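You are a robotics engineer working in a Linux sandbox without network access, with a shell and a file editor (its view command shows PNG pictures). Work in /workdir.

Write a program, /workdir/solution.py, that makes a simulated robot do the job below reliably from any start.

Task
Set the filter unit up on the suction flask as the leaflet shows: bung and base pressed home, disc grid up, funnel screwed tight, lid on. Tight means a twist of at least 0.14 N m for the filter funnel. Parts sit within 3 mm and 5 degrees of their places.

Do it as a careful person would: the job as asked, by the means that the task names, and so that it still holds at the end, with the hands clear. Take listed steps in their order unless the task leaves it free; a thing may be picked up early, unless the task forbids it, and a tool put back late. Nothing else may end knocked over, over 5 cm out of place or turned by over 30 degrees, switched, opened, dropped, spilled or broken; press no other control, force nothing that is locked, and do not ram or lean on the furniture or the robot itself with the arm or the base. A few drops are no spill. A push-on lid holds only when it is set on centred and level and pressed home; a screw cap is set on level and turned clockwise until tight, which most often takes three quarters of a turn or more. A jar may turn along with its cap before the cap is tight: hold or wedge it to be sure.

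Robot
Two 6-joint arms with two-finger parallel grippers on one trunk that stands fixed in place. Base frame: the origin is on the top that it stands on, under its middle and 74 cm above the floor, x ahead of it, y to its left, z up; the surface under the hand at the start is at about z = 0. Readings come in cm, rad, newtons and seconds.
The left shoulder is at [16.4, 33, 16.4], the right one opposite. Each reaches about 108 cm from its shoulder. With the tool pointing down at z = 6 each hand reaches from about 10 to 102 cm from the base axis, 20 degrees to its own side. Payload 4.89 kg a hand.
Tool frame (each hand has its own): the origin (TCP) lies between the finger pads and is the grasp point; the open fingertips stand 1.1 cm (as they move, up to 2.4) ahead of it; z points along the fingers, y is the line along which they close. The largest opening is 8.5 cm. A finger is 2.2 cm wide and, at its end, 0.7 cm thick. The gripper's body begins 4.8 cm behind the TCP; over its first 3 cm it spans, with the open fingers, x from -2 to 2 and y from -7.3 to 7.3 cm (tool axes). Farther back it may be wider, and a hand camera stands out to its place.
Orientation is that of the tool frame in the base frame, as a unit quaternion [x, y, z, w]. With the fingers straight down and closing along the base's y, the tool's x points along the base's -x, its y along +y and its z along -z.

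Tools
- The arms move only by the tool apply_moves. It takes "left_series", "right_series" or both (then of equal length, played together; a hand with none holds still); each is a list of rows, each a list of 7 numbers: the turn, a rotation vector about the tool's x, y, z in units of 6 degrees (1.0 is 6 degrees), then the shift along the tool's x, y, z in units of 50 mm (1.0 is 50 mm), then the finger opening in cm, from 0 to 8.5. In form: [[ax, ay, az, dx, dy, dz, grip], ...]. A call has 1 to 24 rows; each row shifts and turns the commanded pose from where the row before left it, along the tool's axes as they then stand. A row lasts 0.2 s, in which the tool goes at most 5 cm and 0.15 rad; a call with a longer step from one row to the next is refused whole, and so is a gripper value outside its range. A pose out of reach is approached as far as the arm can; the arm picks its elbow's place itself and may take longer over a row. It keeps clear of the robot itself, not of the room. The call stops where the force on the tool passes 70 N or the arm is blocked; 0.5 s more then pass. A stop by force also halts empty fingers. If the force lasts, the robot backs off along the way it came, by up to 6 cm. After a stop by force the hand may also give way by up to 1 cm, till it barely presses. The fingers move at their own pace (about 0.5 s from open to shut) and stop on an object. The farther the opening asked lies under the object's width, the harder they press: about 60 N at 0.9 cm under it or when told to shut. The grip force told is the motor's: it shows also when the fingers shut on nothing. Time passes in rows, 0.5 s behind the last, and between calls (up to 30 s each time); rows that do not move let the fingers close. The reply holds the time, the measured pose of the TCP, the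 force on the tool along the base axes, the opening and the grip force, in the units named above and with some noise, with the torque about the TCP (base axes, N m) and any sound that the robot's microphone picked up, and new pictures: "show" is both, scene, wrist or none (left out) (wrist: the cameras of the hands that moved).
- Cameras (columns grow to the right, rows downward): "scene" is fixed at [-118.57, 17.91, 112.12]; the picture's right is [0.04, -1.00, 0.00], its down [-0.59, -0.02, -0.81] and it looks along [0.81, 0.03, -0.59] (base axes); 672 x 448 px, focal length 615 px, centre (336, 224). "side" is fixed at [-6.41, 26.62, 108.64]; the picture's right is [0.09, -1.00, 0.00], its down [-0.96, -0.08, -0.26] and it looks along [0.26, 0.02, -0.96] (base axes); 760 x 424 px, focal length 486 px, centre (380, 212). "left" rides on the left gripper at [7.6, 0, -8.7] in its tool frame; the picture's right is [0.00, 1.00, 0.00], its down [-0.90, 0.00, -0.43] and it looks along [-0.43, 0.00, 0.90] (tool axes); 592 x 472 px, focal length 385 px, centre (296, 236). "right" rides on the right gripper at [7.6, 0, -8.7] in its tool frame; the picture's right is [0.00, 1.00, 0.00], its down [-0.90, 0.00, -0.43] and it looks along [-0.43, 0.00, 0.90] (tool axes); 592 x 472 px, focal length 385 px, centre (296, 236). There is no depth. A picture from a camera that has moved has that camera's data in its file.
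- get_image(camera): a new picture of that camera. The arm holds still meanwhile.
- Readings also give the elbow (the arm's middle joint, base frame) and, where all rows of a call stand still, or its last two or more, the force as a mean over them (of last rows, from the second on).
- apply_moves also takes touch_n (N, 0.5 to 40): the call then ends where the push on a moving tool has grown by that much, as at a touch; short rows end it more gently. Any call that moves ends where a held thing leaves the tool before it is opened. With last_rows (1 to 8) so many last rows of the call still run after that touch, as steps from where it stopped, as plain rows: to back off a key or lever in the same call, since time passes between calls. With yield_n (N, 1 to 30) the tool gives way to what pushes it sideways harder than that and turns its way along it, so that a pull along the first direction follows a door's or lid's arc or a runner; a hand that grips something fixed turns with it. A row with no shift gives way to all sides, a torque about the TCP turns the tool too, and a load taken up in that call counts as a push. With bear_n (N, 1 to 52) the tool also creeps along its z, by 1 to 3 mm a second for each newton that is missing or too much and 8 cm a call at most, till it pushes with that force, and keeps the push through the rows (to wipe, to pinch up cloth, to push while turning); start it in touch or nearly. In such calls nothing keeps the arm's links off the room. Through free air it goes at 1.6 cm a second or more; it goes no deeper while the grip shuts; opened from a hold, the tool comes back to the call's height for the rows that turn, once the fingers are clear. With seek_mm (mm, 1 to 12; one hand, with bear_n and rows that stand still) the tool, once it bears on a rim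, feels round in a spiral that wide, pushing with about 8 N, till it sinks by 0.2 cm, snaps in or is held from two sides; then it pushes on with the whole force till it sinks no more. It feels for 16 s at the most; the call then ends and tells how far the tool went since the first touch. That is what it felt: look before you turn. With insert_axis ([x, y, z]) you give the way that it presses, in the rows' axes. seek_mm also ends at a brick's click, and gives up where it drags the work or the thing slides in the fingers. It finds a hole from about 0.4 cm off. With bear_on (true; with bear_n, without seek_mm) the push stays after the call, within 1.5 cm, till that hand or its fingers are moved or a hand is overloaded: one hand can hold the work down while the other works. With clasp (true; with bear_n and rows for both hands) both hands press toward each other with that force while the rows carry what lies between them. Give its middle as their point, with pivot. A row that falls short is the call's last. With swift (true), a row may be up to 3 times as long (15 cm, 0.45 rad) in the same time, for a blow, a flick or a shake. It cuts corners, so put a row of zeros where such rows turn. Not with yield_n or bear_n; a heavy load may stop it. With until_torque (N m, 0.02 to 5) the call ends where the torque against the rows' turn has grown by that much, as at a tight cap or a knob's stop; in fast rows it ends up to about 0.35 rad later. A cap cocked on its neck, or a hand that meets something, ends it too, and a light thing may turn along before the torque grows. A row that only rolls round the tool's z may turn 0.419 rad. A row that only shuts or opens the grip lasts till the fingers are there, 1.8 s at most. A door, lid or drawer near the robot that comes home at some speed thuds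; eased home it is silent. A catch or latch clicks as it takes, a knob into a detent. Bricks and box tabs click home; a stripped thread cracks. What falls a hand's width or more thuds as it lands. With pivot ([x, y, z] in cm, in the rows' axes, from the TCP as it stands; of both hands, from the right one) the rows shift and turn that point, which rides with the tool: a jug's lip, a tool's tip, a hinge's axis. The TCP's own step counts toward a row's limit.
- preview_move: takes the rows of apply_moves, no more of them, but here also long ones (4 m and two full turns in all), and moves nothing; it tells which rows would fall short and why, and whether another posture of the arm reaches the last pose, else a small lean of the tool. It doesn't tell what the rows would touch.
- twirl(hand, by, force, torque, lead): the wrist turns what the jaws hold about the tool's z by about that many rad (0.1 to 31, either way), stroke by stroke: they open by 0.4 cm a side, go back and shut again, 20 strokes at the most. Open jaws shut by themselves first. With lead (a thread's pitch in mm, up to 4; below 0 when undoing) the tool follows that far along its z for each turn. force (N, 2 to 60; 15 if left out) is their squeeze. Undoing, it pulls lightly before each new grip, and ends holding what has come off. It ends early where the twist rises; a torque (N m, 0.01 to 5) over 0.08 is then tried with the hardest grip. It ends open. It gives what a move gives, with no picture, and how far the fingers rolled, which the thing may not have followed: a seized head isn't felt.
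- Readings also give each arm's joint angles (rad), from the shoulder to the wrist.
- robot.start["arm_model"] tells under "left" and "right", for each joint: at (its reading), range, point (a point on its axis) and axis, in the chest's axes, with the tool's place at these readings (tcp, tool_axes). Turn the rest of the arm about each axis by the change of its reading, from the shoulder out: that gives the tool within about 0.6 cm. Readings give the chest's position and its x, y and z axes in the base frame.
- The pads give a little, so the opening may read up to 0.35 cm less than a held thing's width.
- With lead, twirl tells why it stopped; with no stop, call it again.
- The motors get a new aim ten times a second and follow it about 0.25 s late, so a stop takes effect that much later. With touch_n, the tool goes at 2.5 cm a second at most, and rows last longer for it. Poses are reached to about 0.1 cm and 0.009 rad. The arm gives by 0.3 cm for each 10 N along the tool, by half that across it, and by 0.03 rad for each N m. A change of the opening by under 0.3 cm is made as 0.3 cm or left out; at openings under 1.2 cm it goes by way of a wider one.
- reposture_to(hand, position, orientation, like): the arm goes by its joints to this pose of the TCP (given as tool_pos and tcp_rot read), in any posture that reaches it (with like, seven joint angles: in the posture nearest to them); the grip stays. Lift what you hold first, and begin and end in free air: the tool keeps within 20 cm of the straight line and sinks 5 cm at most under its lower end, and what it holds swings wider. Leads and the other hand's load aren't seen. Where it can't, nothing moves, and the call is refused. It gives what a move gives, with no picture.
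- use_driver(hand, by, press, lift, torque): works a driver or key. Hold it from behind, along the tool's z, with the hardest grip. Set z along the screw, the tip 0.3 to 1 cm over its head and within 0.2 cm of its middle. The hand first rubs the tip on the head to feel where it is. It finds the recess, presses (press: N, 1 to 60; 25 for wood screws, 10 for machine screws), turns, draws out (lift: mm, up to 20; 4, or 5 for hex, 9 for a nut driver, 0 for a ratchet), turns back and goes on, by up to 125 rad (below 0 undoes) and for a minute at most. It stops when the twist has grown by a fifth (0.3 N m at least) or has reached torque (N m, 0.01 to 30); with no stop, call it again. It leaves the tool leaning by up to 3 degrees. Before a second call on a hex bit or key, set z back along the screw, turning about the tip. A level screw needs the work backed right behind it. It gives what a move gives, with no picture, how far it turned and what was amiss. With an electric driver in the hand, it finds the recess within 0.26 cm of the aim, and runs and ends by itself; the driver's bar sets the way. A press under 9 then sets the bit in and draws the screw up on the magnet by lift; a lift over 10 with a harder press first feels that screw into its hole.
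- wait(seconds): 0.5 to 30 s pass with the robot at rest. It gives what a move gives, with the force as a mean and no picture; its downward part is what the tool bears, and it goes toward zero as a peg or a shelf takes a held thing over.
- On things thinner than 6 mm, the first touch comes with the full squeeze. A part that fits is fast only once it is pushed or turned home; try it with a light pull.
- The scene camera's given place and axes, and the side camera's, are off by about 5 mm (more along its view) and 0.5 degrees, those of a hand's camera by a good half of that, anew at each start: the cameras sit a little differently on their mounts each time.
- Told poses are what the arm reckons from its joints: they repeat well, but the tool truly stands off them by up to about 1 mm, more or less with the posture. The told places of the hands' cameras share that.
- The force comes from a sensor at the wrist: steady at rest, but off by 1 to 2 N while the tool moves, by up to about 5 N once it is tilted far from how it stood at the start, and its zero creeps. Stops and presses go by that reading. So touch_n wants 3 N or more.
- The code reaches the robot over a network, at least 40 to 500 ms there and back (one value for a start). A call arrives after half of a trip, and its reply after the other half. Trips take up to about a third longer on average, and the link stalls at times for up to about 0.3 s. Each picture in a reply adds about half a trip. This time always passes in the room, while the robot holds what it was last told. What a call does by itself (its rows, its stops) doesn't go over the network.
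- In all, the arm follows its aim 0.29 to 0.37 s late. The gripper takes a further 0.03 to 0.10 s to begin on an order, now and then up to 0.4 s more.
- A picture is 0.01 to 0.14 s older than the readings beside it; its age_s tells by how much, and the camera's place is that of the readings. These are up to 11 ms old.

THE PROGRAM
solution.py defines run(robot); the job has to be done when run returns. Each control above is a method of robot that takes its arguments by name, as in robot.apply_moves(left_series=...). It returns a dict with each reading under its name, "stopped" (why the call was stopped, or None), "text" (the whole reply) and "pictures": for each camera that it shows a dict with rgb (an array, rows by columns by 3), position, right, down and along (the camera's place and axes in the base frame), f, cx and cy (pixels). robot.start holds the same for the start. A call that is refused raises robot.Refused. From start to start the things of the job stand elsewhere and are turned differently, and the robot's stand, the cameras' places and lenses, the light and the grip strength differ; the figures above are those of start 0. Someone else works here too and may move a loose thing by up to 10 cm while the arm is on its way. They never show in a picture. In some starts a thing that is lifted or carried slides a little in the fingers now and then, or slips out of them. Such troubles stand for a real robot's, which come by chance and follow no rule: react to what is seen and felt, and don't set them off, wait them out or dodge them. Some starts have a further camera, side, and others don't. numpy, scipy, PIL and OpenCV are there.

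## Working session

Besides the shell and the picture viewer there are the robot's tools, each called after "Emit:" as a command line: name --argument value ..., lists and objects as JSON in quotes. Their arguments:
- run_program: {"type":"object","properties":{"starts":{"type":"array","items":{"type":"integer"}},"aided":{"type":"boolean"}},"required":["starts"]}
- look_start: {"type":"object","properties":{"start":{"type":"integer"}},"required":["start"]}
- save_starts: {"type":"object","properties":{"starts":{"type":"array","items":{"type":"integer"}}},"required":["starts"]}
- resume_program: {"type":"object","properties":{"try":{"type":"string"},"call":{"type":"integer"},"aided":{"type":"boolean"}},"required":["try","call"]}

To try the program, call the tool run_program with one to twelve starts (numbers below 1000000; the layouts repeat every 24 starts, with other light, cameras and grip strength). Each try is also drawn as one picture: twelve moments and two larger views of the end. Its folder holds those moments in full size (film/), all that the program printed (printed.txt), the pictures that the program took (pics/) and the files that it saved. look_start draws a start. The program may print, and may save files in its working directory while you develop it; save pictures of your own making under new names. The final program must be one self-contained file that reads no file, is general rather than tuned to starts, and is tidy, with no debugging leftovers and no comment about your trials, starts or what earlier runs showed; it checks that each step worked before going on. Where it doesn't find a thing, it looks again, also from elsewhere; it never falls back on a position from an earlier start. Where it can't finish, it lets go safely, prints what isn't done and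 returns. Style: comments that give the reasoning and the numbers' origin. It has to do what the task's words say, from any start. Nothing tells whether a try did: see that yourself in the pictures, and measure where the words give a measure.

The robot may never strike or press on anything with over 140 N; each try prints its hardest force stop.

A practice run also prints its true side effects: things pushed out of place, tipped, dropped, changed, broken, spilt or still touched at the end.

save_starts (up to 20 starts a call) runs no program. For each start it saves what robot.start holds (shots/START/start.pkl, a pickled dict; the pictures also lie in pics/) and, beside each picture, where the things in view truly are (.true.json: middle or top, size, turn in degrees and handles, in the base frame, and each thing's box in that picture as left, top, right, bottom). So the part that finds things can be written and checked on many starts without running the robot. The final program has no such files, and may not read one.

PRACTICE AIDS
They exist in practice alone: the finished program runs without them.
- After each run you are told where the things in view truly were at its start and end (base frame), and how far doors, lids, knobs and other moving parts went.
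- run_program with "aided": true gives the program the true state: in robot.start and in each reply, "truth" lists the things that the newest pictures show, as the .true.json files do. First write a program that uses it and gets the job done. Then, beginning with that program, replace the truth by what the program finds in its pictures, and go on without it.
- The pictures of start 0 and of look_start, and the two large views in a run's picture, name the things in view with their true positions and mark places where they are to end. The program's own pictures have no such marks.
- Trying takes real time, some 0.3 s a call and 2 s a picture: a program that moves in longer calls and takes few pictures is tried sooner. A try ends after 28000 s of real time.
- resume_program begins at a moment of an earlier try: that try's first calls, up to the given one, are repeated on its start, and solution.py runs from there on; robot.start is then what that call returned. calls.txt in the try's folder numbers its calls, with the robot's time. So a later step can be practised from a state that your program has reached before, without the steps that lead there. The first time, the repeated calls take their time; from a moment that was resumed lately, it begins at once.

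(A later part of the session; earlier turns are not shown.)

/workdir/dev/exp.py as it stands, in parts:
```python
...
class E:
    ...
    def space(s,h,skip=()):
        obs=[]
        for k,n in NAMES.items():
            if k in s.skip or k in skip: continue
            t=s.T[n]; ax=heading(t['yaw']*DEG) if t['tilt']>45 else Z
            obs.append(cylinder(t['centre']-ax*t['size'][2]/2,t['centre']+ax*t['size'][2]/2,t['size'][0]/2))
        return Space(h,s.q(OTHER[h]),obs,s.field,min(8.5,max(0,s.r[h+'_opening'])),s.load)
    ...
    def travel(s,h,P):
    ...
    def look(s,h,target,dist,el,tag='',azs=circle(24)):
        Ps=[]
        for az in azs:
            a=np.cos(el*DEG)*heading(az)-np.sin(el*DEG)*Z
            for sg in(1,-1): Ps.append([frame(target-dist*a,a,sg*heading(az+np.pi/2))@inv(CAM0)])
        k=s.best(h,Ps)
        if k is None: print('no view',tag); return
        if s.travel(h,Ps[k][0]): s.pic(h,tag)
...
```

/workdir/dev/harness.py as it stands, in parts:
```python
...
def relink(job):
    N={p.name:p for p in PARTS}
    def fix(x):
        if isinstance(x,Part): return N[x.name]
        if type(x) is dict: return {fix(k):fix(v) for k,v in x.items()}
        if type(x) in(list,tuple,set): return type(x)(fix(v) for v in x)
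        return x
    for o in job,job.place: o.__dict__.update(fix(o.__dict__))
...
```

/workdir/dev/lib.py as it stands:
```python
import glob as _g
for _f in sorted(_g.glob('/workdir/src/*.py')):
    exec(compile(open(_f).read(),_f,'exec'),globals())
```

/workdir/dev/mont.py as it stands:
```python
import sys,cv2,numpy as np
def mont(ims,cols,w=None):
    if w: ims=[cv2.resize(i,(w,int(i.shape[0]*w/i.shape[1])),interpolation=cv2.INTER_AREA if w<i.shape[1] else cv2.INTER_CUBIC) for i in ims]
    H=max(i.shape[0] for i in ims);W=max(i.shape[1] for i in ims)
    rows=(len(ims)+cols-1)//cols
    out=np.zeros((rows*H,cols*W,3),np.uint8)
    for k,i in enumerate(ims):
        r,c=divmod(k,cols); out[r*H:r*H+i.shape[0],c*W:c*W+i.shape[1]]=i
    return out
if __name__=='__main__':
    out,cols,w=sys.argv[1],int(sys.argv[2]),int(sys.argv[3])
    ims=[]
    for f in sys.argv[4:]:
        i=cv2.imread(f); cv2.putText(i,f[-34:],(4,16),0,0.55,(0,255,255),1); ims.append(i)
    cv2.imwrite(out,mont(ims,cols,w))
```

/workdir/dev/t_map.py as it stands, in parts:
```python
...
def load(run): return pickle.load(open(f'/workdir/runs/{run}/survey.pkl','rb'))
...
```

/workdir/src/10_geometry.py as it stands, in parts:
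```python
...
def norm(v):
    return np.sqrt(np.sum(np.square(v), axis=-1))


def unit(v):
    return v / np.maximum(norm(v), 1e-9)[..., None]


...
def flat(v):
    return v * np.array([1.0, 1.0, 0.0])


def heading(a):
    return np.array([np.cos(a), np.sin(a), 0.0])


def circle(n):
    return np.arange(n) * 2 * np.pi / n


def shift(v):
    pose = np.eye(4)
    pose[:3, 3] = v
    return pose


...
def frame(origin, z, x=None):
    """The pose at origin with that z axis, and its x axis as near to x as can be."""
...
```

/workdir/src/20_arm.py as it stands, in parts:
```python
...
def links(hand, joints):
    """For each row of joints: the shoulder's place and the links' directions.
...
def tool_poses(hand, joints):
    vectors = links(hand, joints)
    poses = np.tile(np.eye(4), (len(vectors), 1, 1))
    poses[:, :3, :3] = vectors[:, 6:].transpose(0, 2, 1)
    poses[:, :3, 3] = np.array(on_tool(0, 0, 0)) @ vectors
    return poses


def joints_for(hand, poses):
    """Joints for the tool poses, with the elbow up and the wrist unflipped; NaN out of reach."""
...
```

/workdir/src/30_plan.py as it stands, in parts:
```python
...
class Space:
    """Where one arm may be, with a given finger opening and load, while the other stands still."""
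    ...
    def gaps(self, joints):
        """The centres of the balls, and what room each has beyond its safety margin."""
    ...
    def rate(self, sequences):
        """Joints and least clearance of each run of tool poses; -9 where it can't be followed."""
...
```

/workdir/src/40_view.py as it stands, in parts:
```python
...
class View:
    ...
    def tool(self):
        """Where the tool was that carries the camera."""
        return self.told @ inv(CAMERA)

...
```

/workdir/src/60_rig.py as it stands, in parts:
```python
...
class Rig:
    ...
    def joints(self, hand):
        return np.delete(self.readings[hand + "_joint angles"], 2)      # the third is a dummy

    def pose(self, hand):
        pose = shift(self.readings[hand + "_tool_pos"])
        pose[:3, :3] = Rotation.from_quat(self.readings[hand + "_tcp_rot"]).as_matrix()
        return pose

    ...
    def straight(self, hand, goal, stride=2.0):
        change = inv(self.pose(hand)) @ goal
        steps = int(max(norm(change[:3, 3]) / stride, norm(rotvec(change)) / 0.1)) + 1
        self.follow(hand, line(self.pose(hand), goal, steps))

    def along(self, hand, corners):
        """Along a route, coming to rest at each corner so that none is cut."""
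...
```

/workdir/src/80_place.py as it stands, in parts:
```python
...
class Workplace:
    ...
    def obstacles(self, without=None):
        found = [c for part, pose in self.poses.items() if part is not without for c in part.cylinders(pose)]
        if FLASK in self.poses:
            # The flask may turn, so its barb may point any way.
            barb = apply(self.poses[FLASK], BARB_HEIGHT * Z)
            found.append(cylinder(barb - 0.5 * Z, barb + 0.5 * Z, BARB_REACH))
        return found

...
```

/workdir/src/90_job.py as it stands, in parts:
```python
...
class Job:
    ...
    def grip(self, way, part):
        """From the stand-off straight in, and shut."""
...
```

View /workdir/runs/027_start6/film.png

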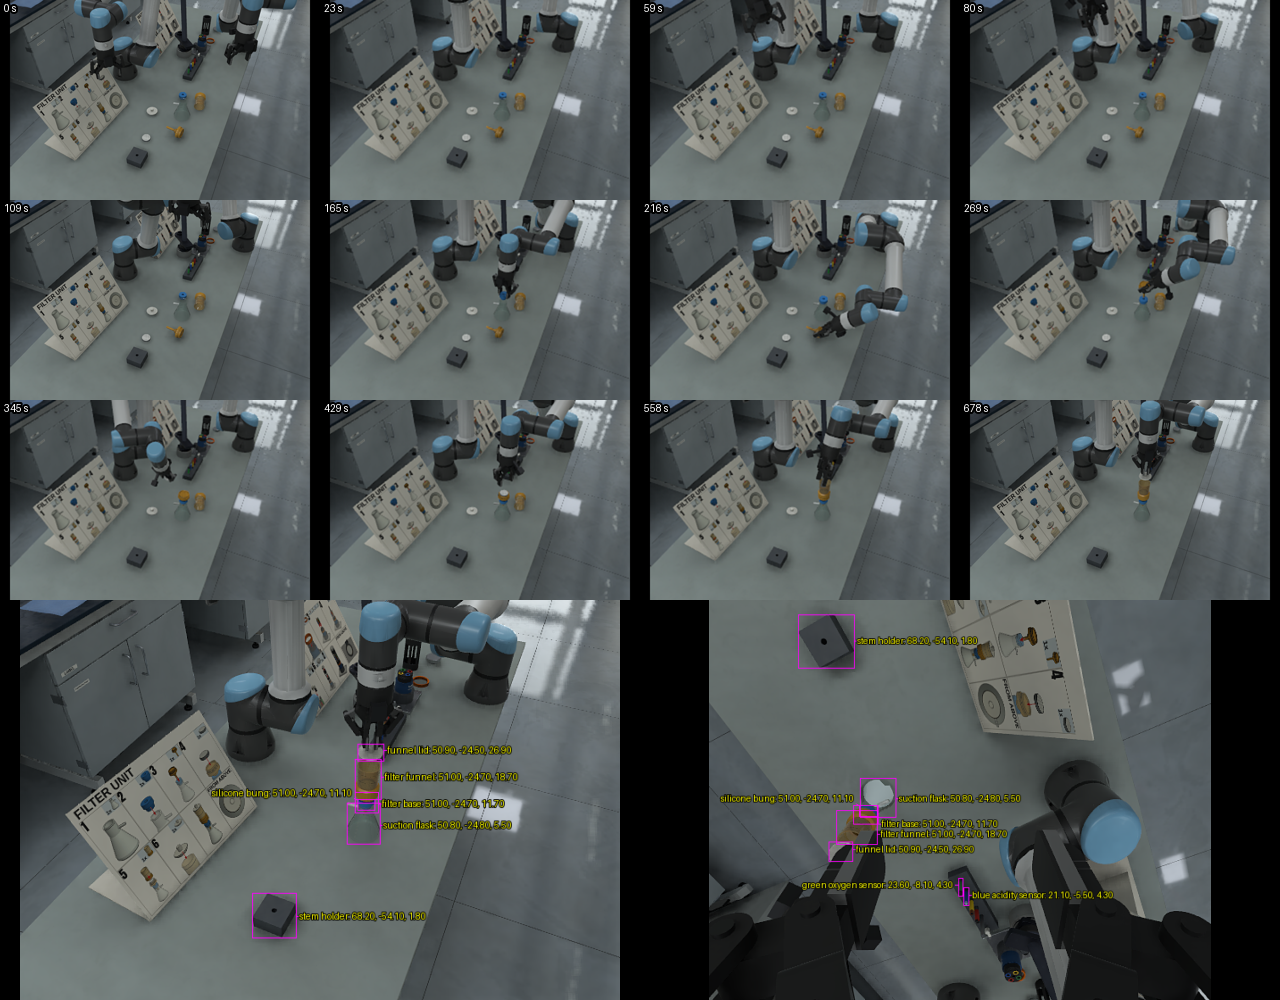

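```bash
cd /workdir/dev; cat > t_l.py <<'E'
from t_find import *
import harness
job=pickle.load(open('/workdir/runs/027_start6/ck_380.pkl','rb')); harness.relink(job); pl=job.place
P,W=pickle.load(open('/workdir/runs/027_start6/fit_0367_hlid.pkl','rb')); T=W[0].tool.copy(); T[2,3]=4.24
q=joints_for('left',T); print(q, job.rig.joints('right'))
s=Space('left',job.rig.joints('right'),pl.obstacles(),pl.bench.field,3.4)
c,g=s.gaps(q[None])
for k in range(FIRST_OF_UPPER_ARM,len(ARM_BALLS)): print(k,c[0,k],ARM_BALLS[k,-1],round(g[0,k],2))
print({p.name:v[:3,3] for p,v in pl.poses.items()})
E
python3 t_l.py; grep -n "^36[3-6]" ../runs/027_start6/calls.txt | cut -c1-300
```

```text
[0.99 1.11 0.63 1.74 1.57 0.73] [-0.73  0.    0.7   0.7   1.57 -2.65]
12 [-3.43 31.23 18.28] 6.1 7.1
13 [-1.34 28.05 20.16] 6.1 8.02
14 [ 0.76 24.86 22.04] 5.0 8.53
15 [ 2.86 21.68 23.92] 5.0 8.76
16 [ 4.95 18.49 25.8 ] 5.0 9.15
17 [ 7.05 15.31 27.68] 5.0 9.83
18 [ 9.14 12.13 29.56] 5.0 9.13
19 [11.24  8.94 31.44] 6.1 8.22
20 [13.33  5.76 33.32] 6.1 9.26
21 [14.01  1.64 35.2 ] 7.0 8.67
22 [17.77  4.12 35.2 ] 6.3 13.31
23 [21.11  6.31 35.2 ] 6.3 16.93
24 [24.87  8.79 35.2 ] 6.0 21.39
25 [28.49  6.55 34.53] 5.2 22.78
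26 [30.62  3.33 33.85] 5.2 21.39
27 [32.74  0.1  33.18] 4.4 21.39
28 [34.86 -3.12 32.5 ] 4.4 21.16
29 [36.99 -6.35 31.83] 4.4 17.37
30 [39.11 -9.57 31.15] 4.4 13.63
31 [ 41.23 -12.8   30.48] 4.4 9.99
32 [ 43.35 -16.02  29.8 ] 4.4 6.53
33 [ 45.48 -19.25  29.13] 4.4 3.46
34 [ 49.69 -21.1   28.45] 4.5 1.21
35 [ 46.52 -23.19  28.45] 4.5 1.4
36 [ 43.17 -25.39  28.45] 4.5 2.92
37 [ 39.83 -27.59  28.45] 4.5 5.63
38 [ 35.89 -27.79  28.46] 4.5 8.35
39 [ 38.09 -31.13  28.45] 4.5 8.11
40 [ 40.29 -34.47  28.45] 4.5 8.2
41 [ 42.49 -37.81  30.24] 4.3 10.3
42 [ 42.49 -37.81  27.24] 4.3 8.94
43 [ 42.49 -37.8   23.74] 4.3 8.07
44 [ 42.49 -37.8   20.24] 4.3 7.94
45 [ 42.5  -37.79  16.74] 4.3 7.74
{'flask': array([ 50.87, -24.63,   0.  ]), 'bung': array([ 50.87, -24.63,   9.7 ]), 'base': array([ 50.87, -24.63,   7.6 ]), 'disc': array([ 50.87, -24.63,  15.4 ]), 'funnel': array([ 50.87, -24.63,  14.32])}
363:363 606.8 s apply_moves
364:364 611.5 s apply_moves
365:365 613.5 s apply_moves
366:366 615.5 s apply_moves
```

```bash
cd /workdir; cat dev/exp.py | head -60; cat > solution.py <<'E'
import sys; sys.path.insert(0,'/workdir/dev')
from harness import *
def run(robot):
    rig=Rig(robot); rig.grip['left']=3.4
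    print(rig.joints('left'),robot.start['text'])
    job=pickle.load(open('/workdir/runs/027_start6/ck_356.pkl','rb')); relink(job); pl=job.place; pl.rig.robot=robot; pl.rig.readings=robot.start
    V=[]
    for k in range(2):
        pt=np.array([50.,-23.5,24.])
        best=None
        for b in circle(24):
          for roll in circle(4):
            cam=frame(pt,heading(b)*.995-.1*Z,np.cos(roll)*np.cross(heading(b),Z)+np.sin(roll)*Z)@shift([0,4,-34-10*k])
            q,room=pl.space('right').rate((cam@inv(CAMERA))[None,None])
            if room[0]>1:
                c=-abs(np.sin(b-(np.arctan2(-14,-8))))+.001*norm((q[0,0]-pl.rig.joints('right'))*LEVER)
                if best is None or c<best[0]: best=c,q[0,0]
        if best:
            pl.travel('right',[best[1]]); pl.rig.look('right')
    pl.rig.look('scene')
E
```

```text
# experiment harness that uses the truth
import sys,pickle,time,json,glob
sys.path.insert(0,'/workdir/dev')
from lib import *
np.set_printoptions(precision=2,suppress=True,linewidth=170)
DOWN=frame([0,0,0],-Z,-X)
CAM0=frame([7.6,0,-8.7],[-0.4316,0,0.902],Y)
def true_heights(T):
    H=np.zeros(GRID_SIZE[:2]); gx,gy=np.meshgrid(np.arange(GRID_SIZE[0])+GRID_LOW[0],np.arange(GRID_SIZE[1])+GRID_LOW[1],indexing='ij')
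    for n,t in T.items():
        if n in NAMES.values(): continue
        a=t['yaw']*DEG; dx,dy=gx-t['centre'][0],gy-t['centre'][1]; u=dx*np.cos(a)+dy*np.sin(a); v=-dx*np.sin(a)+dy*np.cos(a)
        m=(abs(u)<t['size'][0]/2+.5)&(abs(v)<t['size'][1]/2+.5); h=t['foot_top_z'][1]+0*u
        if 'leaflet' in n: h=np.clip((v+10.5)*26.5/18.5,.5,26.5)
        H[m]=np.maximum(H[m],h[m])
    return H
NAMES=dict(flask='suction flask',bung='silicone bung',base='filter base',disc='filter disc',funnel='filter funnel',lid='funnel lid')
class E:
    def __init__(s,robot,start):
        s.robot=robot; s.r=robot.start; s.shots=[]
        if 'left_tool_pos' not in s.r: s.r=robot.wait(seconds=0.5)
        s.grip={h:(0 if s.r[h+'_gripper_force']>10 else min(8.5,s.r[h+'_opening'])) for h in HANDS}
        s.T={t['name']:t for t in json.load(open(f'/workdir/shots/{start%24}/pics/000_scene.true.json'))['things']}
        s.field=distance_field(true_heights(s.T)); s.upd(robot.start); s.skip=[]; s.load=np.zeros((0,4))
    def upd(s,r): s.T.update({t['name']:t for t in r.get('truth',[])})
    def c(s,n): return np.array(s.T[NAMES[n]]['centre'])
    def yaw(s,n): return s.T[NAMES[n]]['yaw']*DEG
    def q(s,h): return np.delete(s.r[h+'_joint angles'],2)
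    def pose(s,h):
        P=shift(s.r[h+'_tool_pos']); P[:3,:3]=Rotation.from_quat(s.r[h+'_tcp_rot']).as_matrix(); return P
    def space(s,h,skip=()):
        obs=[]
        for k,n in NAMES.items():
            if k in s.skip or k in skip: continue
            t=s.T[n]; ax=heading(t['yaw']*DEG) if t['tilt']>45 else Z
            obs.append(cylinder(t['centre']-ax*t['size'][2]/2,t['centre']+ax*t['size'][2]/2,t['size'][0]/2))
        return Space(h,s.q(OTHER[h]),obs,s.field,min(8.5,max(0,s.r[h+'_opening'])),s.load)
    def rep(s,h,tag):
        r=s.r; extra=[l for l in r['text'].split('\n') if not l.startswith(('left_','right_','chest','time','left joints','right joints'))]
        print(tag,'t',r['time'],r[h+'_tool_pos'],'F',r[h+'_force'],'M',r[h+'_moment'],'op',r[h+'_opening'],r[h+'_gripper_force'],extra or '')
    def follow(s,h,poses,**kw):
        at=s.pose(h); rows=[]
        for P in poses:
            d=inv(at)@P; rows.append([*map(float,rotvec(d)/(6*DEG)),*map(float,d[:3,3]/5),s.grip[h]]); at=P
        for k in range(0,len(rows),24):
            s.r=s.robot.apply_moves(**{h+'_series':rows[k:k+24]},**kw)
            if s.r['stopped']: return False
        return True
    def go(s,h,P,step=2,tag='go',**kw):
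        d=inv(s.pose(h))@P; n=int(max(norm(d[:3,3])/step,norm(rotvec(d))/.14))+1
        ok=s.follow(h,line(s.pose(h),P,n),**kw)
        if tag or not ok: s.rep(h,tag)
    def still(s,h,n=1,grip=None,tag='still',**kw):
        if grip is not None: s.grip[h]=grip
        s.r=s.robot.apply_moves(**{h+'_series':[[0,0,0,0,0,0,s.grip[h]]]*n},**kw)
        if tag: s.rep(h,tag)
    def travel(s,h,P):
        sp=s.space(h); q=joints_for(h,P); c=sp.clearance(q)
        if c<0: print('cannot reach',P[:3,3],c); return False
        way=find_route(sp,s.q(h),q)
```

Emit:
resume_program --try "027_start6" --call 364 --aided true

```text
start 6: the program ran to its end; ended at 624 s after 6 calls; force stops 0; side effects: wj funnel is still touched; picture: runs/028_start6/film.png
truly, at the start (base frame, cm): suction flask middle [50.8, -24.7, 5.5], turned -121.0 degrees; filter disc middle [58.3, -46.6, 0.5], turned 161.0 degrees; funnel lid middle [42.7, -37.9, 1.3], turned 84.0 degrees; silicone bung middle [38.6, -18.6, 1.4], turned 143.0 degrees; filter base middle [60.3, -33.1, 2.8], turned -140.0 degrees; filter funnel middle [47.0, -12.5, 2.8], turned -32.0 degrees; filter leaflet middle [38.3, -70.0, 13.3], turned 129.0 degrees; stem holder middle [68.2, -54.1, 1.8], turned 135.0 degrees; green oxygen sensor middle [23.6, -8.1, 4.3], turned 135.0 degrees
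truly, at the end (base frame, cm): suction flask middle [50.8, -24.8, 5.5], turned -135.0 degrees; filter disc middle [50.9, -24.6, 15.9], turned -38.0 degrees; funnel lid middle [42.7, -37.9, 1.3], turned 84.0 degrees; silicone bung middle [51.0, -24.6, 11.1], turned 142.0 degrees; filter base middle [51.0, -24.6, 11.7], turned 26.0 degrees; filter funnel middle [50.9, -24.6, 18.7], turned -77.0 degrees; stem holder middle [68.2, -54.1, 1.8], turned 135.0 degrees; filter leaflet middle [38.3, -70.0, 13.3], turned 129.0 degrees; green oxygen sensor middle [23.6, -8.1, 4.3], turned 135.0 degrees; blue acidity sensor middle [21.1, -5.5, 4.3], turned 135.0 degrees; yellow turbidity sensor middle [18.5, -3.0, 4.3], turned 135.0 degrees; sensor holder middle [17.0, -1.4, 2.5], turned 135.0 degrees
[0.99 1.12 0.62 1.75 1.57 0.72] time: 611.5
left_tool_pos: [42.62, -38.0, 4.26]
left_tcp_rot: [0.132, 0.991, -0.001, 0.002]
left_force: [0.2, 0.6, -0.1]
left_moment: [-0.1, 0.03, -0.03]
left_opening: 3.41
left_gripper_force: 0.1
left_joint angles: [0.99, 1.117, 0.0, 0.623, 1.745, 1.573, 0.724]
left_elbow: [26.4, 9.69, 35.01]
right_tool_pos: [41.12, -55.57, 64.7]
right_tcp_rot: [0.82, -0.573, 0.0, 0.001]
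right_force: [0.4, 0.8, -0.1]
right_moment: [-0.15, 0.06, 0.01]
right_opening: 5.93
right_gripper_force: 0.1
right_joint angles: [-0.731, 0.0, 0.0, 0.7, 0.7, 1.573, -2.653]
right_elbow: [6.52, -41.5, 58.9]
left joints allow a turn about the tool's z of: [3.665, -2.269]
the left forearm leant on something, up to 23 N
chest position: [-0.0, 0.02, 16.39]
chest axes: [[1.0, 0.0, 0.0004], [0.0, 1.0, -0.0002], [-0.0004, 0.0002, 1.0]]
```

```bash
cd /workdir; ls runs/028_start6/pics | tail; python3 dev/mont.py v/a.png 2 900 $(ls runs/028_start6/pics/*.png | tail -3)
```

```text
410_right.json
410_right.png
412_right.json
412_right.png
413_scene.json
413_scene.png
```

View /workdir/v/a.png

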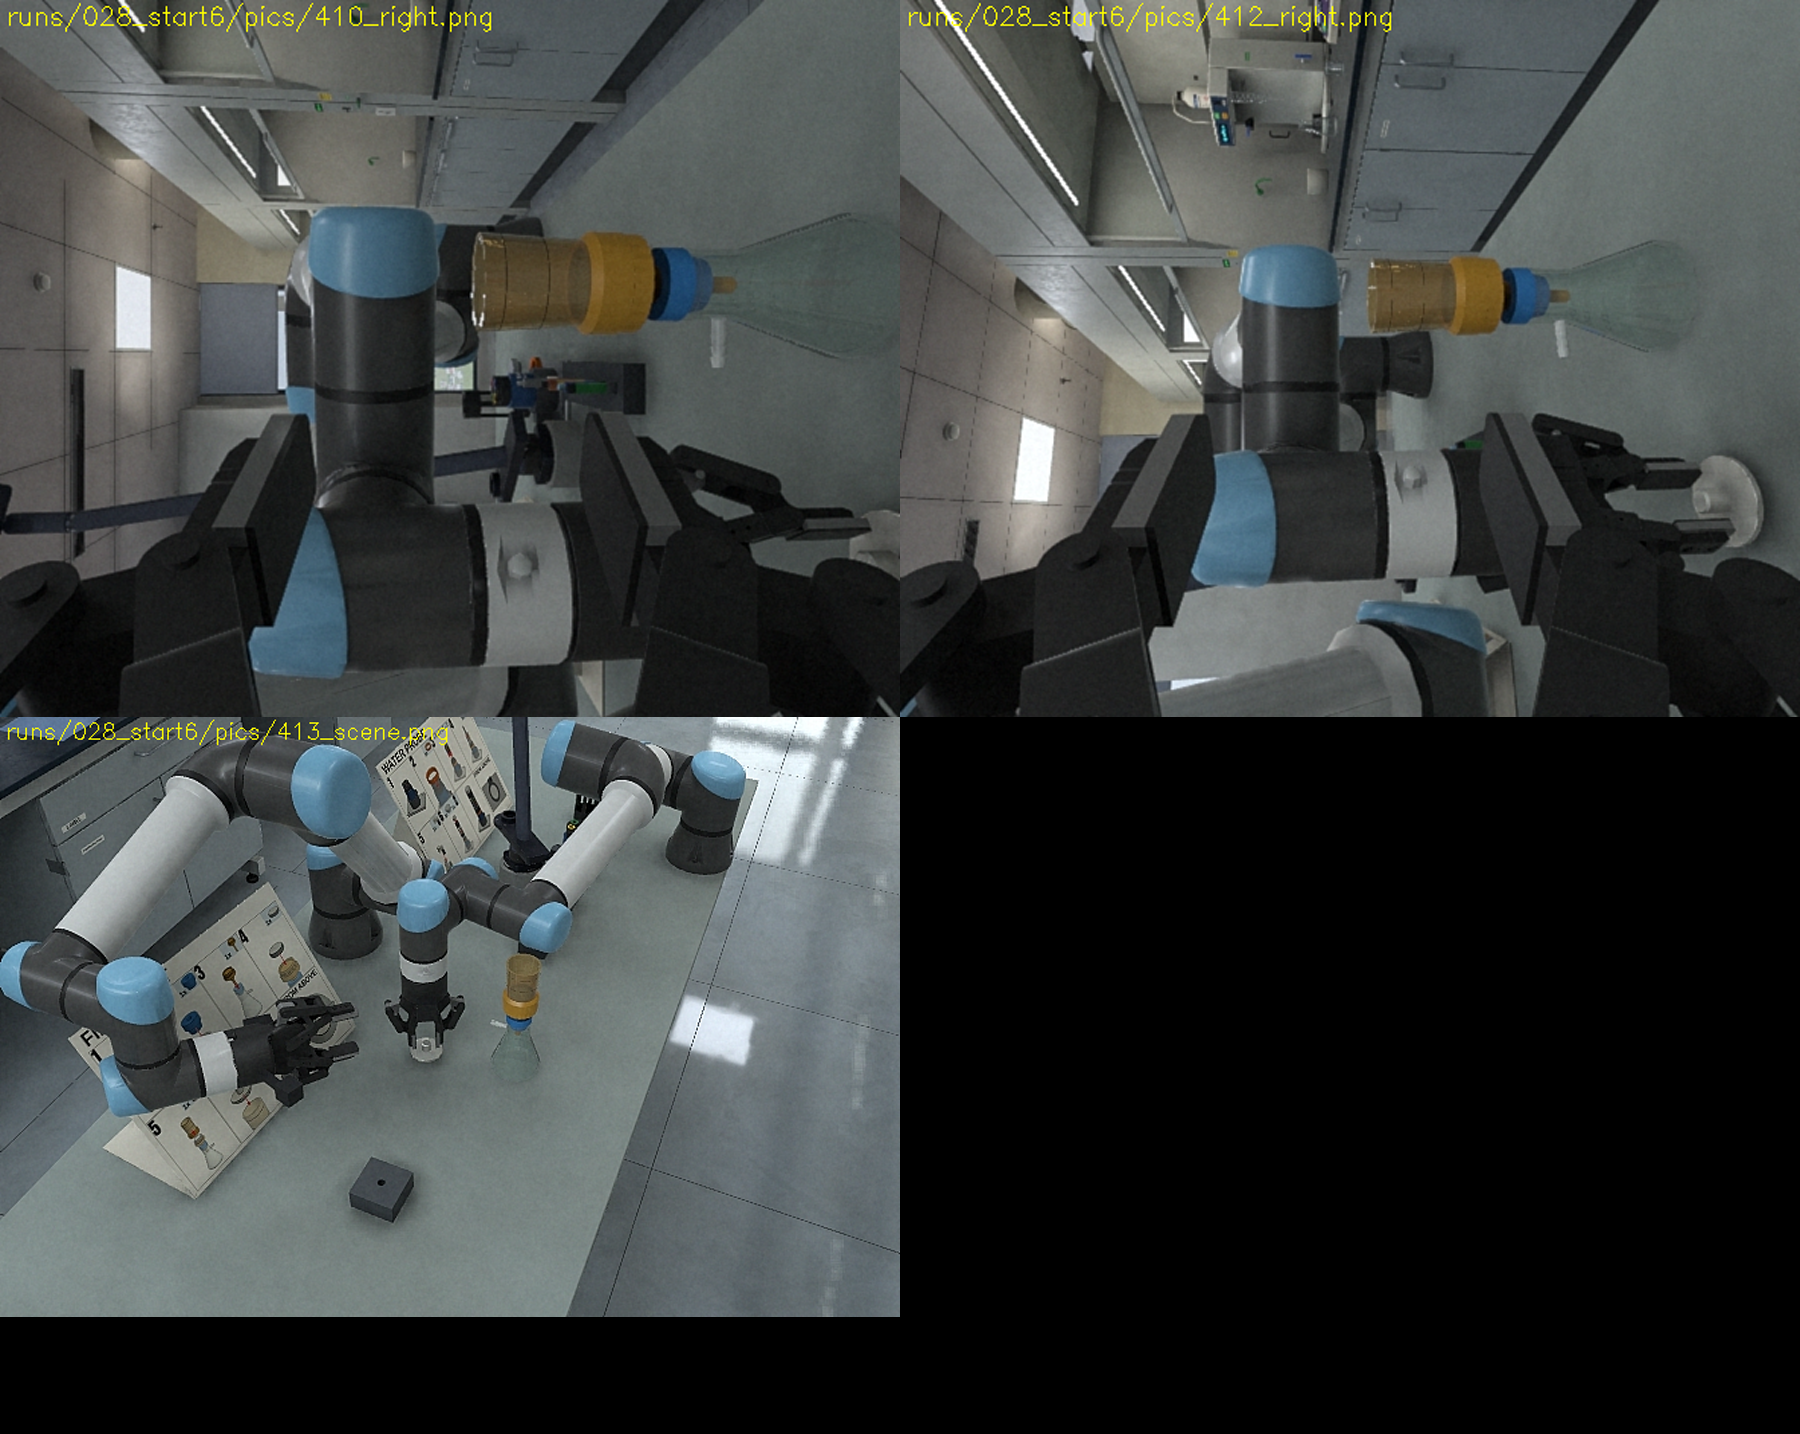

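```bash
cd /workdir; cat > solution.py <<'E'
import sys; sys.path.insert(0,'/workdir/dev')
from harness import *
from scipy.optimize import least_squares
def run(robot):
    rig=Rig(robot); rig.grip['left']=3.4; h='left'
    rig.straight(h,shift(12*Z)@rig.pose(h))
    def where():
        T={t['name']:t for t in robot.get_image(camera='scene')['truth']}; t=T['filter funnel']; return np.array([*t['centre'][:2],22.55]),t['tilt']
    def q_for(F,s,f,up):
        # funnel centre lies at side s, f (level) beyond the forearm end; axis is up above the rim there
        def res(x):
            q=np.r_[x,0,1.57,0]; sh,side,upper,_,fore=links(h,q)[0][:5]; out=unit(flat(fore))
            p=sh+UPPER_ARM*upper+FOREARM*fore+s*side+f*fore/(fore@out)
            return p-F-up*Z
        x=least_squares(res,[1,1,.8]).x
        return np.r_[x,x[1]+x[2]+np.pi/2,1.57,.7]
    q=rig.joints(h).copy(); q[3]+=np.pi/2; rig.along(h,[rig.joints(h),q])
    for s,f in [(.7,0),(.7,6),(.7,7.5),(.7,9),(-5,3),(-7,3),(-8.5,3),(-6.5,6),(9.5,3),(13.4,3),(19,3),(22,3),(13.4,6),(7.5,3),(6,3)]:
        F,tilt=where()
        if tilt>3: print('tipped'); break
        rig.along(h,[rig.joints(h),q_for(F,s,f,10)]); rig.along(h,[rig.joints(h),q_for(F,s,f,7)])
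        for up in np.arange(6.6,0,-.4):
            goal=tool_poses(h,q_for(F,s,f,up))[0]; rig.straight(h,goal,.2)
            lag=rig.pose(h)[2,3]-goal[2,3]; lean='leant' in rig.readings['text']
            if lean or lag>.2: break
            if up<4.5 and norm(where()[0]-F)>.25: break
        print(s,f,'up %.2f lag %.2f'%(up,lag),lean,where()[0]-F,rig.joints(h))
        rig.along(h,[rig.joints(h),q_for(F,s,f,10)])
E
```

```text
(no output)
```

Emit:
resume_program --try "027_start6" --call 364 --aided true

```text
start 6: the program ran to its end; ended at 915 s after 325 calls; force stops 0; side effects: none; picture: runs/029_start6/film.png
truly, at the start (base frame, cm): suction flask middle [50.8, -24.7, 5.5], turned -121.0 degrees; filter disc middle [58.3, -46.6, 0.5], turned 161.0 degrees; funnel lid middle [42.7, -37.9, 1.3], turned 84.0 degrees; silicone bung middle [38.6, -18.6, 1.4], turned 143.0 degrees; filter base middle [60.3, -33.1, 2.8], turned -140.0 degrees; filter funnel middle [47.0, -12.5, 2.8], turned -32.0 degrees; filter leaflet middle [38.3, -70.0, 13.3], turned 129.0 degrees; stem holder middle [68.2, -54.1, 1.8], turned 135.0 degrees; green oxygen sensor middle [23.6, -8.1, 4.3], turned 135.0 degrees
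truly, at the end (base frame, cm): suction flask middle [50.8, -24.9, 5.5], turned -135.0 degrees; filter disc middle [51.0, -24.7, 15.9], turned -39.0 degrees; funnel lid middle [42.7, -37.9, 1.3], turned 84.0 degrees; silicone bung middle [51.0, -24.7, 11.1], turned 142.0 degrees; filter base middle [51.0, -24.7, 11.7], turned 26.0 degrees; filter funnel middle [51.0, -24.7, 18.7], turned -77.0 degrees; stem holder middle [68.2, -54.1, 1.8], turned 135.0 degrees
0.7 0 up 5.80 lag 0.18 True [-0.1  0.1  0. ] [0.97 1.33 0.2  3.1  1.57 0.7 ]
0.7 6 up 3.80 lag 0.19 True [-0.1  0.1  0. ] [0.97 1.03 0.8  3.4  1.57 0.7 ]
0.7 7.5 up 1.80 lag 0.56 True [0. 0. 0.] [0.97 1.   0.89 3.47 1.57 0.7 ]
0.7 9 up 0.20 lag 0.00 False [0. 0. 0.] [0.97 0.97 0.98 3.52 1.58 0.7 ]
-5 3 up 4.20 lag 0.12 True [0.  0.1 0. ] [1.04 1.14 0.6  3.31 1.57 0.7 ]
-7 3 up 1.00 lag -0.01 False [0.3 0.1 0. ] [1.06 1.17 0.64 3.37 1.57 0.69]
-8.5 3 up 0.20 lag 0.01 False [0. 0. 0.] [1.08 1.16 0.66 3.39 1.57 0.7 ]
-6.5 6 up 0.20 lag 0.02 False [0. 0. 0.] [1.06 1.06 0.84 3.46 1.57 0.7 ]
9.5 3 up 5.00 lag 0.10 True [0. 0. 0.] [0.86 1.12 0.62 3.31 1.57 0.7 ]
13.4 3 up 4.60 lag 0.55 True [0. 0. 0.] [0.81 1.1  0.66 3.34 1.57 0.7 ]
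19 3 up 0.20 lag -0.07 False [0. 0. 0.] [0.74 1.1  0.79 3.45 1.56 0.69]
22 3 up 0.20 lag 0.02 False [0. 0. 0.] [0.7  1.07 0.84 3.47 1.56 0.69]
13.4 6 up 2.20 lag 0.02 False [ 0.2 -0.2  0. ] [0.81 1.02 0.87 3.46 1.58 0.7 ]
7.5 3 up 3.40 lag 0.62 True [0.1 0.  0. ] [0.88 1.14 0.62 3.34 1.57 0.7 ]
6 3 up 4.60 lag 0.05 True [0. 0. 0.] [0.9  1.14 0.6  3.31 1.57 0.7 ]
```

```bash
cd /workdir; awk '/set_on right base/{f=1} /press_home base/{f=0} f' runs/027_start23/log.txt | cut -c1-170 | head -24; awk '/deliver left funnel/{f=1} /screw_tight/{f=0} f' runs/027_start6/log.txt | cut -c1-170 | head -22; python3 dev/mont.py v/a.png 2 990 runs/027_start23/fit_0153_*.jpg runs/027_start6/fit_0272*.jpg runs/027_start6/fit_0356*.jpg  runs/027_start6/fit_0252*.jpg
```

```text
[150 316s] set_on right base
[151 318s] hold base ['0.70', '0.71'] 259 [ 0.03  0.01 -0.1  -0.05  0.02  0.1 ] [ 39.1  -33.24  19.49] tilt 0.2 z 15.39 TRUE [39.0, -33.3, 19.5] y-100.0 t0 z15.4
[151 318s] confirm bung True 2 m0.91 s0.91 n148 [ 38.99 -33.11  11.04] tilt 0.3 z 9.69 TRUE [38.9, -33.1, 11.1] y-46.0 t0 z9.7
[152 321s]     lineup 14.0 [-0.02 -0.02 -0.01] 0.0
[153 322s] hold base ['0.67', '0.68'] 260 [ 0.02 -0.   -0.02 -0.01  0.02  0.02] [ 39.11 -33.11  18.07] tilt 0.2 z 13.97 TRUE [39.0, -33.2, 18.0] y-99.0 t0 z13.9
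[153 322s] confirm bung True 3 m0.90 s0.90 n246 [ 39.   -33.1   11.06] tilt 0.3 z 9.71 TRUE [38.9, -33.1, 11.1] y-46.0 t0 z9.7
[154 324s]     lineup 13.4 [-0.03  0.06  0.07] 0.0
[155 326s]     lineup 13.1 [-0.   -0.08 -0.02] 0.0
[156 327s]     lineup 12.9 [-0.03  0.05 -0.01] 0.0
[157 328s]     lineup 12.7 [-0.03 -0.07 -0.05] 0.0
[158 331s]   r {'touch_n': 4.0} n24 g4.8 [38.87, -33.48, 19.16] F [0.1, -0.3, 2.6] M [-0.3, 0.14, 0.08] op 5.56 50.8 ['st 7: TOUCH']
[160 334s]     lineup 13.1 [-0.   -0.02 -0.03] [0.11 0.   0.  ]
[161 336s]     lineup 12.9 [ 0.03 -0.02 -0.02] [0.11 0.   0.  ]
[162 337s]     lineup 12.7 [0.02 0.02 0.07] [0.11 0.   0.  ]
[163 339s]   r {'touch_n': 4.0} n24 g4.8 [39.01, -33.45, 19.27] F [0.5, -0.4, 2.9] M [-0.37, 0.15, 0.07] op 5.56 51.2 ['st 7: TOUCH']
[165 343s]     lineup 13.1 [ 0.08 -0.09  0.03] [0.06 0.1  0.  ]
[166 344s]     lineup 12.9 [-0.08  0.07  0.  ] [0.06 0.1  0.  ]
[167 345s]     lineup 12.7 [0.01 0.03 0.03] [0.06 0.1  0.  ]
[168 348s]   r {'touch_n': 4.0} n24 g4.8 [38.99, -33.34, 19.27] F [0.3, -0.5, 2.3] M [-0.34, 0.12, 0.04] op 5.56 51.4 ['st 7: TOUCH']
[170 351s]     lineup 13.1 [-0.05 -0.02 -0.01] [-0.05  0.1   0.  ]
[171 352s]     lineup 12.9 [-0.    0.06  0.07] [-0.05  0.1   0.  ]
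[172 353s]     lineup 12.7 [ 0.04 -0.01 -0.09] [-0.05  0.1   0.  ]
[173 356s]   r {'touch_n': 4.0} n24 g4.8 [38.94, -33.37, 19.18] F [0.3, -0.7, 2.4] M [-0.29, 0.13, 0.08] op 5.56 51.2 ['st 7: TOUCH']
[175 359s]     lineup 13.1 [-0.02 -0.    0.04] [-0.11  0.    0.  ]
[262 450s] deliver left funnel
[263 451s] hold funnel ['0.52', '0.51'] 396 [-0.14 -0.04 -0.09  0.01 -1.08 -1.29] [ 46.97 -12.31   5.82] tilt 91.0 z 5.89 TRUE [47.0, -12.4, 5.9] y-33.0 t91 z2.9
[266 458s] confirm base True 1 m0.67 s0.67 n133 [ 51.28 -24.68  11.65] tilt 0.1 z 7.55 TRUE [51.0, -24.5, 11.7] y45.0 t0 z7.6
[269 465s] set_on left funnel
[270 467s] hold funnel ['0.54', '0.48'] 396 [-0.02  0.    0.02  0.01  0.56 -0.16] [ 51.21 -24.36  22.59] tilt 0.8 z 18.69 TRUE [51.2, -24.3, 22.6] y120.0 t1 z18.7
[270 467s] confirm base True 2 m0.70 s0.70 n145 [ 51.27 -24.68  11.67] tilt 0.1 z 7.57 TRUE [51.0, -24.5, 11.7] y45.0 t0 z7.6
[271 470s]     lineup 17.4 [-0.06 -0.01 -0.03] 0.0
[272 471s] hold funnel ['0.52', '0.53'] 396 [ 0.   -0.    0.   -0.    0.07  0.01] [ 51.34 -24.7   21.16] tilt 0.6 z 17.26 TRUE [51.3, -24.7, 21.2] y120.0 t0 z17.3
[272 472s] confirm base True 3 m0.73 s0.73 n237 [ 51.22 -24.66  11.68] tilt 0.1 z 7.58 TRUE [51.0, -24.5, 11.7] y45.0 t0 z7.6
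[273 474s]     lineup 16.8 [ 0.05 -0.04  0.04] 0.0
[274 475s]     lineup 16.5 [-0.02  0.07  0.03] 0.0
[275 477s]     lineup 16.3 [-0.07 -0.03 -0.06] 0.0
[276 478s]     lineup 16.1 [ 0.04  0.02 -0.03] 0.0
[277 480s]   l {'touch_n': 4.0} n17 g4.6 [50.95, -24.0, 21.74] F [-1.2, 2.6, -0.9] M [-0.15, -0.26, -0.16] op 5.35 46.8 ['st 5: TOUCH']
[279 482s]     lineup 16.5 [0.04 0.   0.  ] [0.11 0.   0.  ]
[280 483s]     lineup 16.3 [ 0.02  0.02 -0.03] [0.11 0.   0.  ]
[281 484s]     lineup 16.1 [0.02 0.01 0.06] [0.11 0.   0.  ]
[282 487s]   l {'touch_n': 4.0} n18 g4.6 [51.04, -24.03, 21.72] F [-1.4, 2.5, -1.0] M [-0.21, -0.25, -0.1] op 5.35 46.9 ['st 6: TOUCH']
[284 489s]     lineup 16.5 [-0.04 -0.07  0.06] [0.06 0.1  0.  ]
[285 490s]     lineup 16.3 [ 0.01  0.04 -0.06] [0.06 0.1  0.  ]
[286 491s]     lineup 16.1 [-0.03 -0.    0.04] [0.06 0.1  0.  ]
[287 494s]   l {'touch_n': 4.0} n17 g4.6 [50.96, -23.89, 21.71] F [-1.4, 2.5, -0.8] M [-0.15, -0.23, -0.14] op 5.35 46.6 ['st 6: TOUCH']
```

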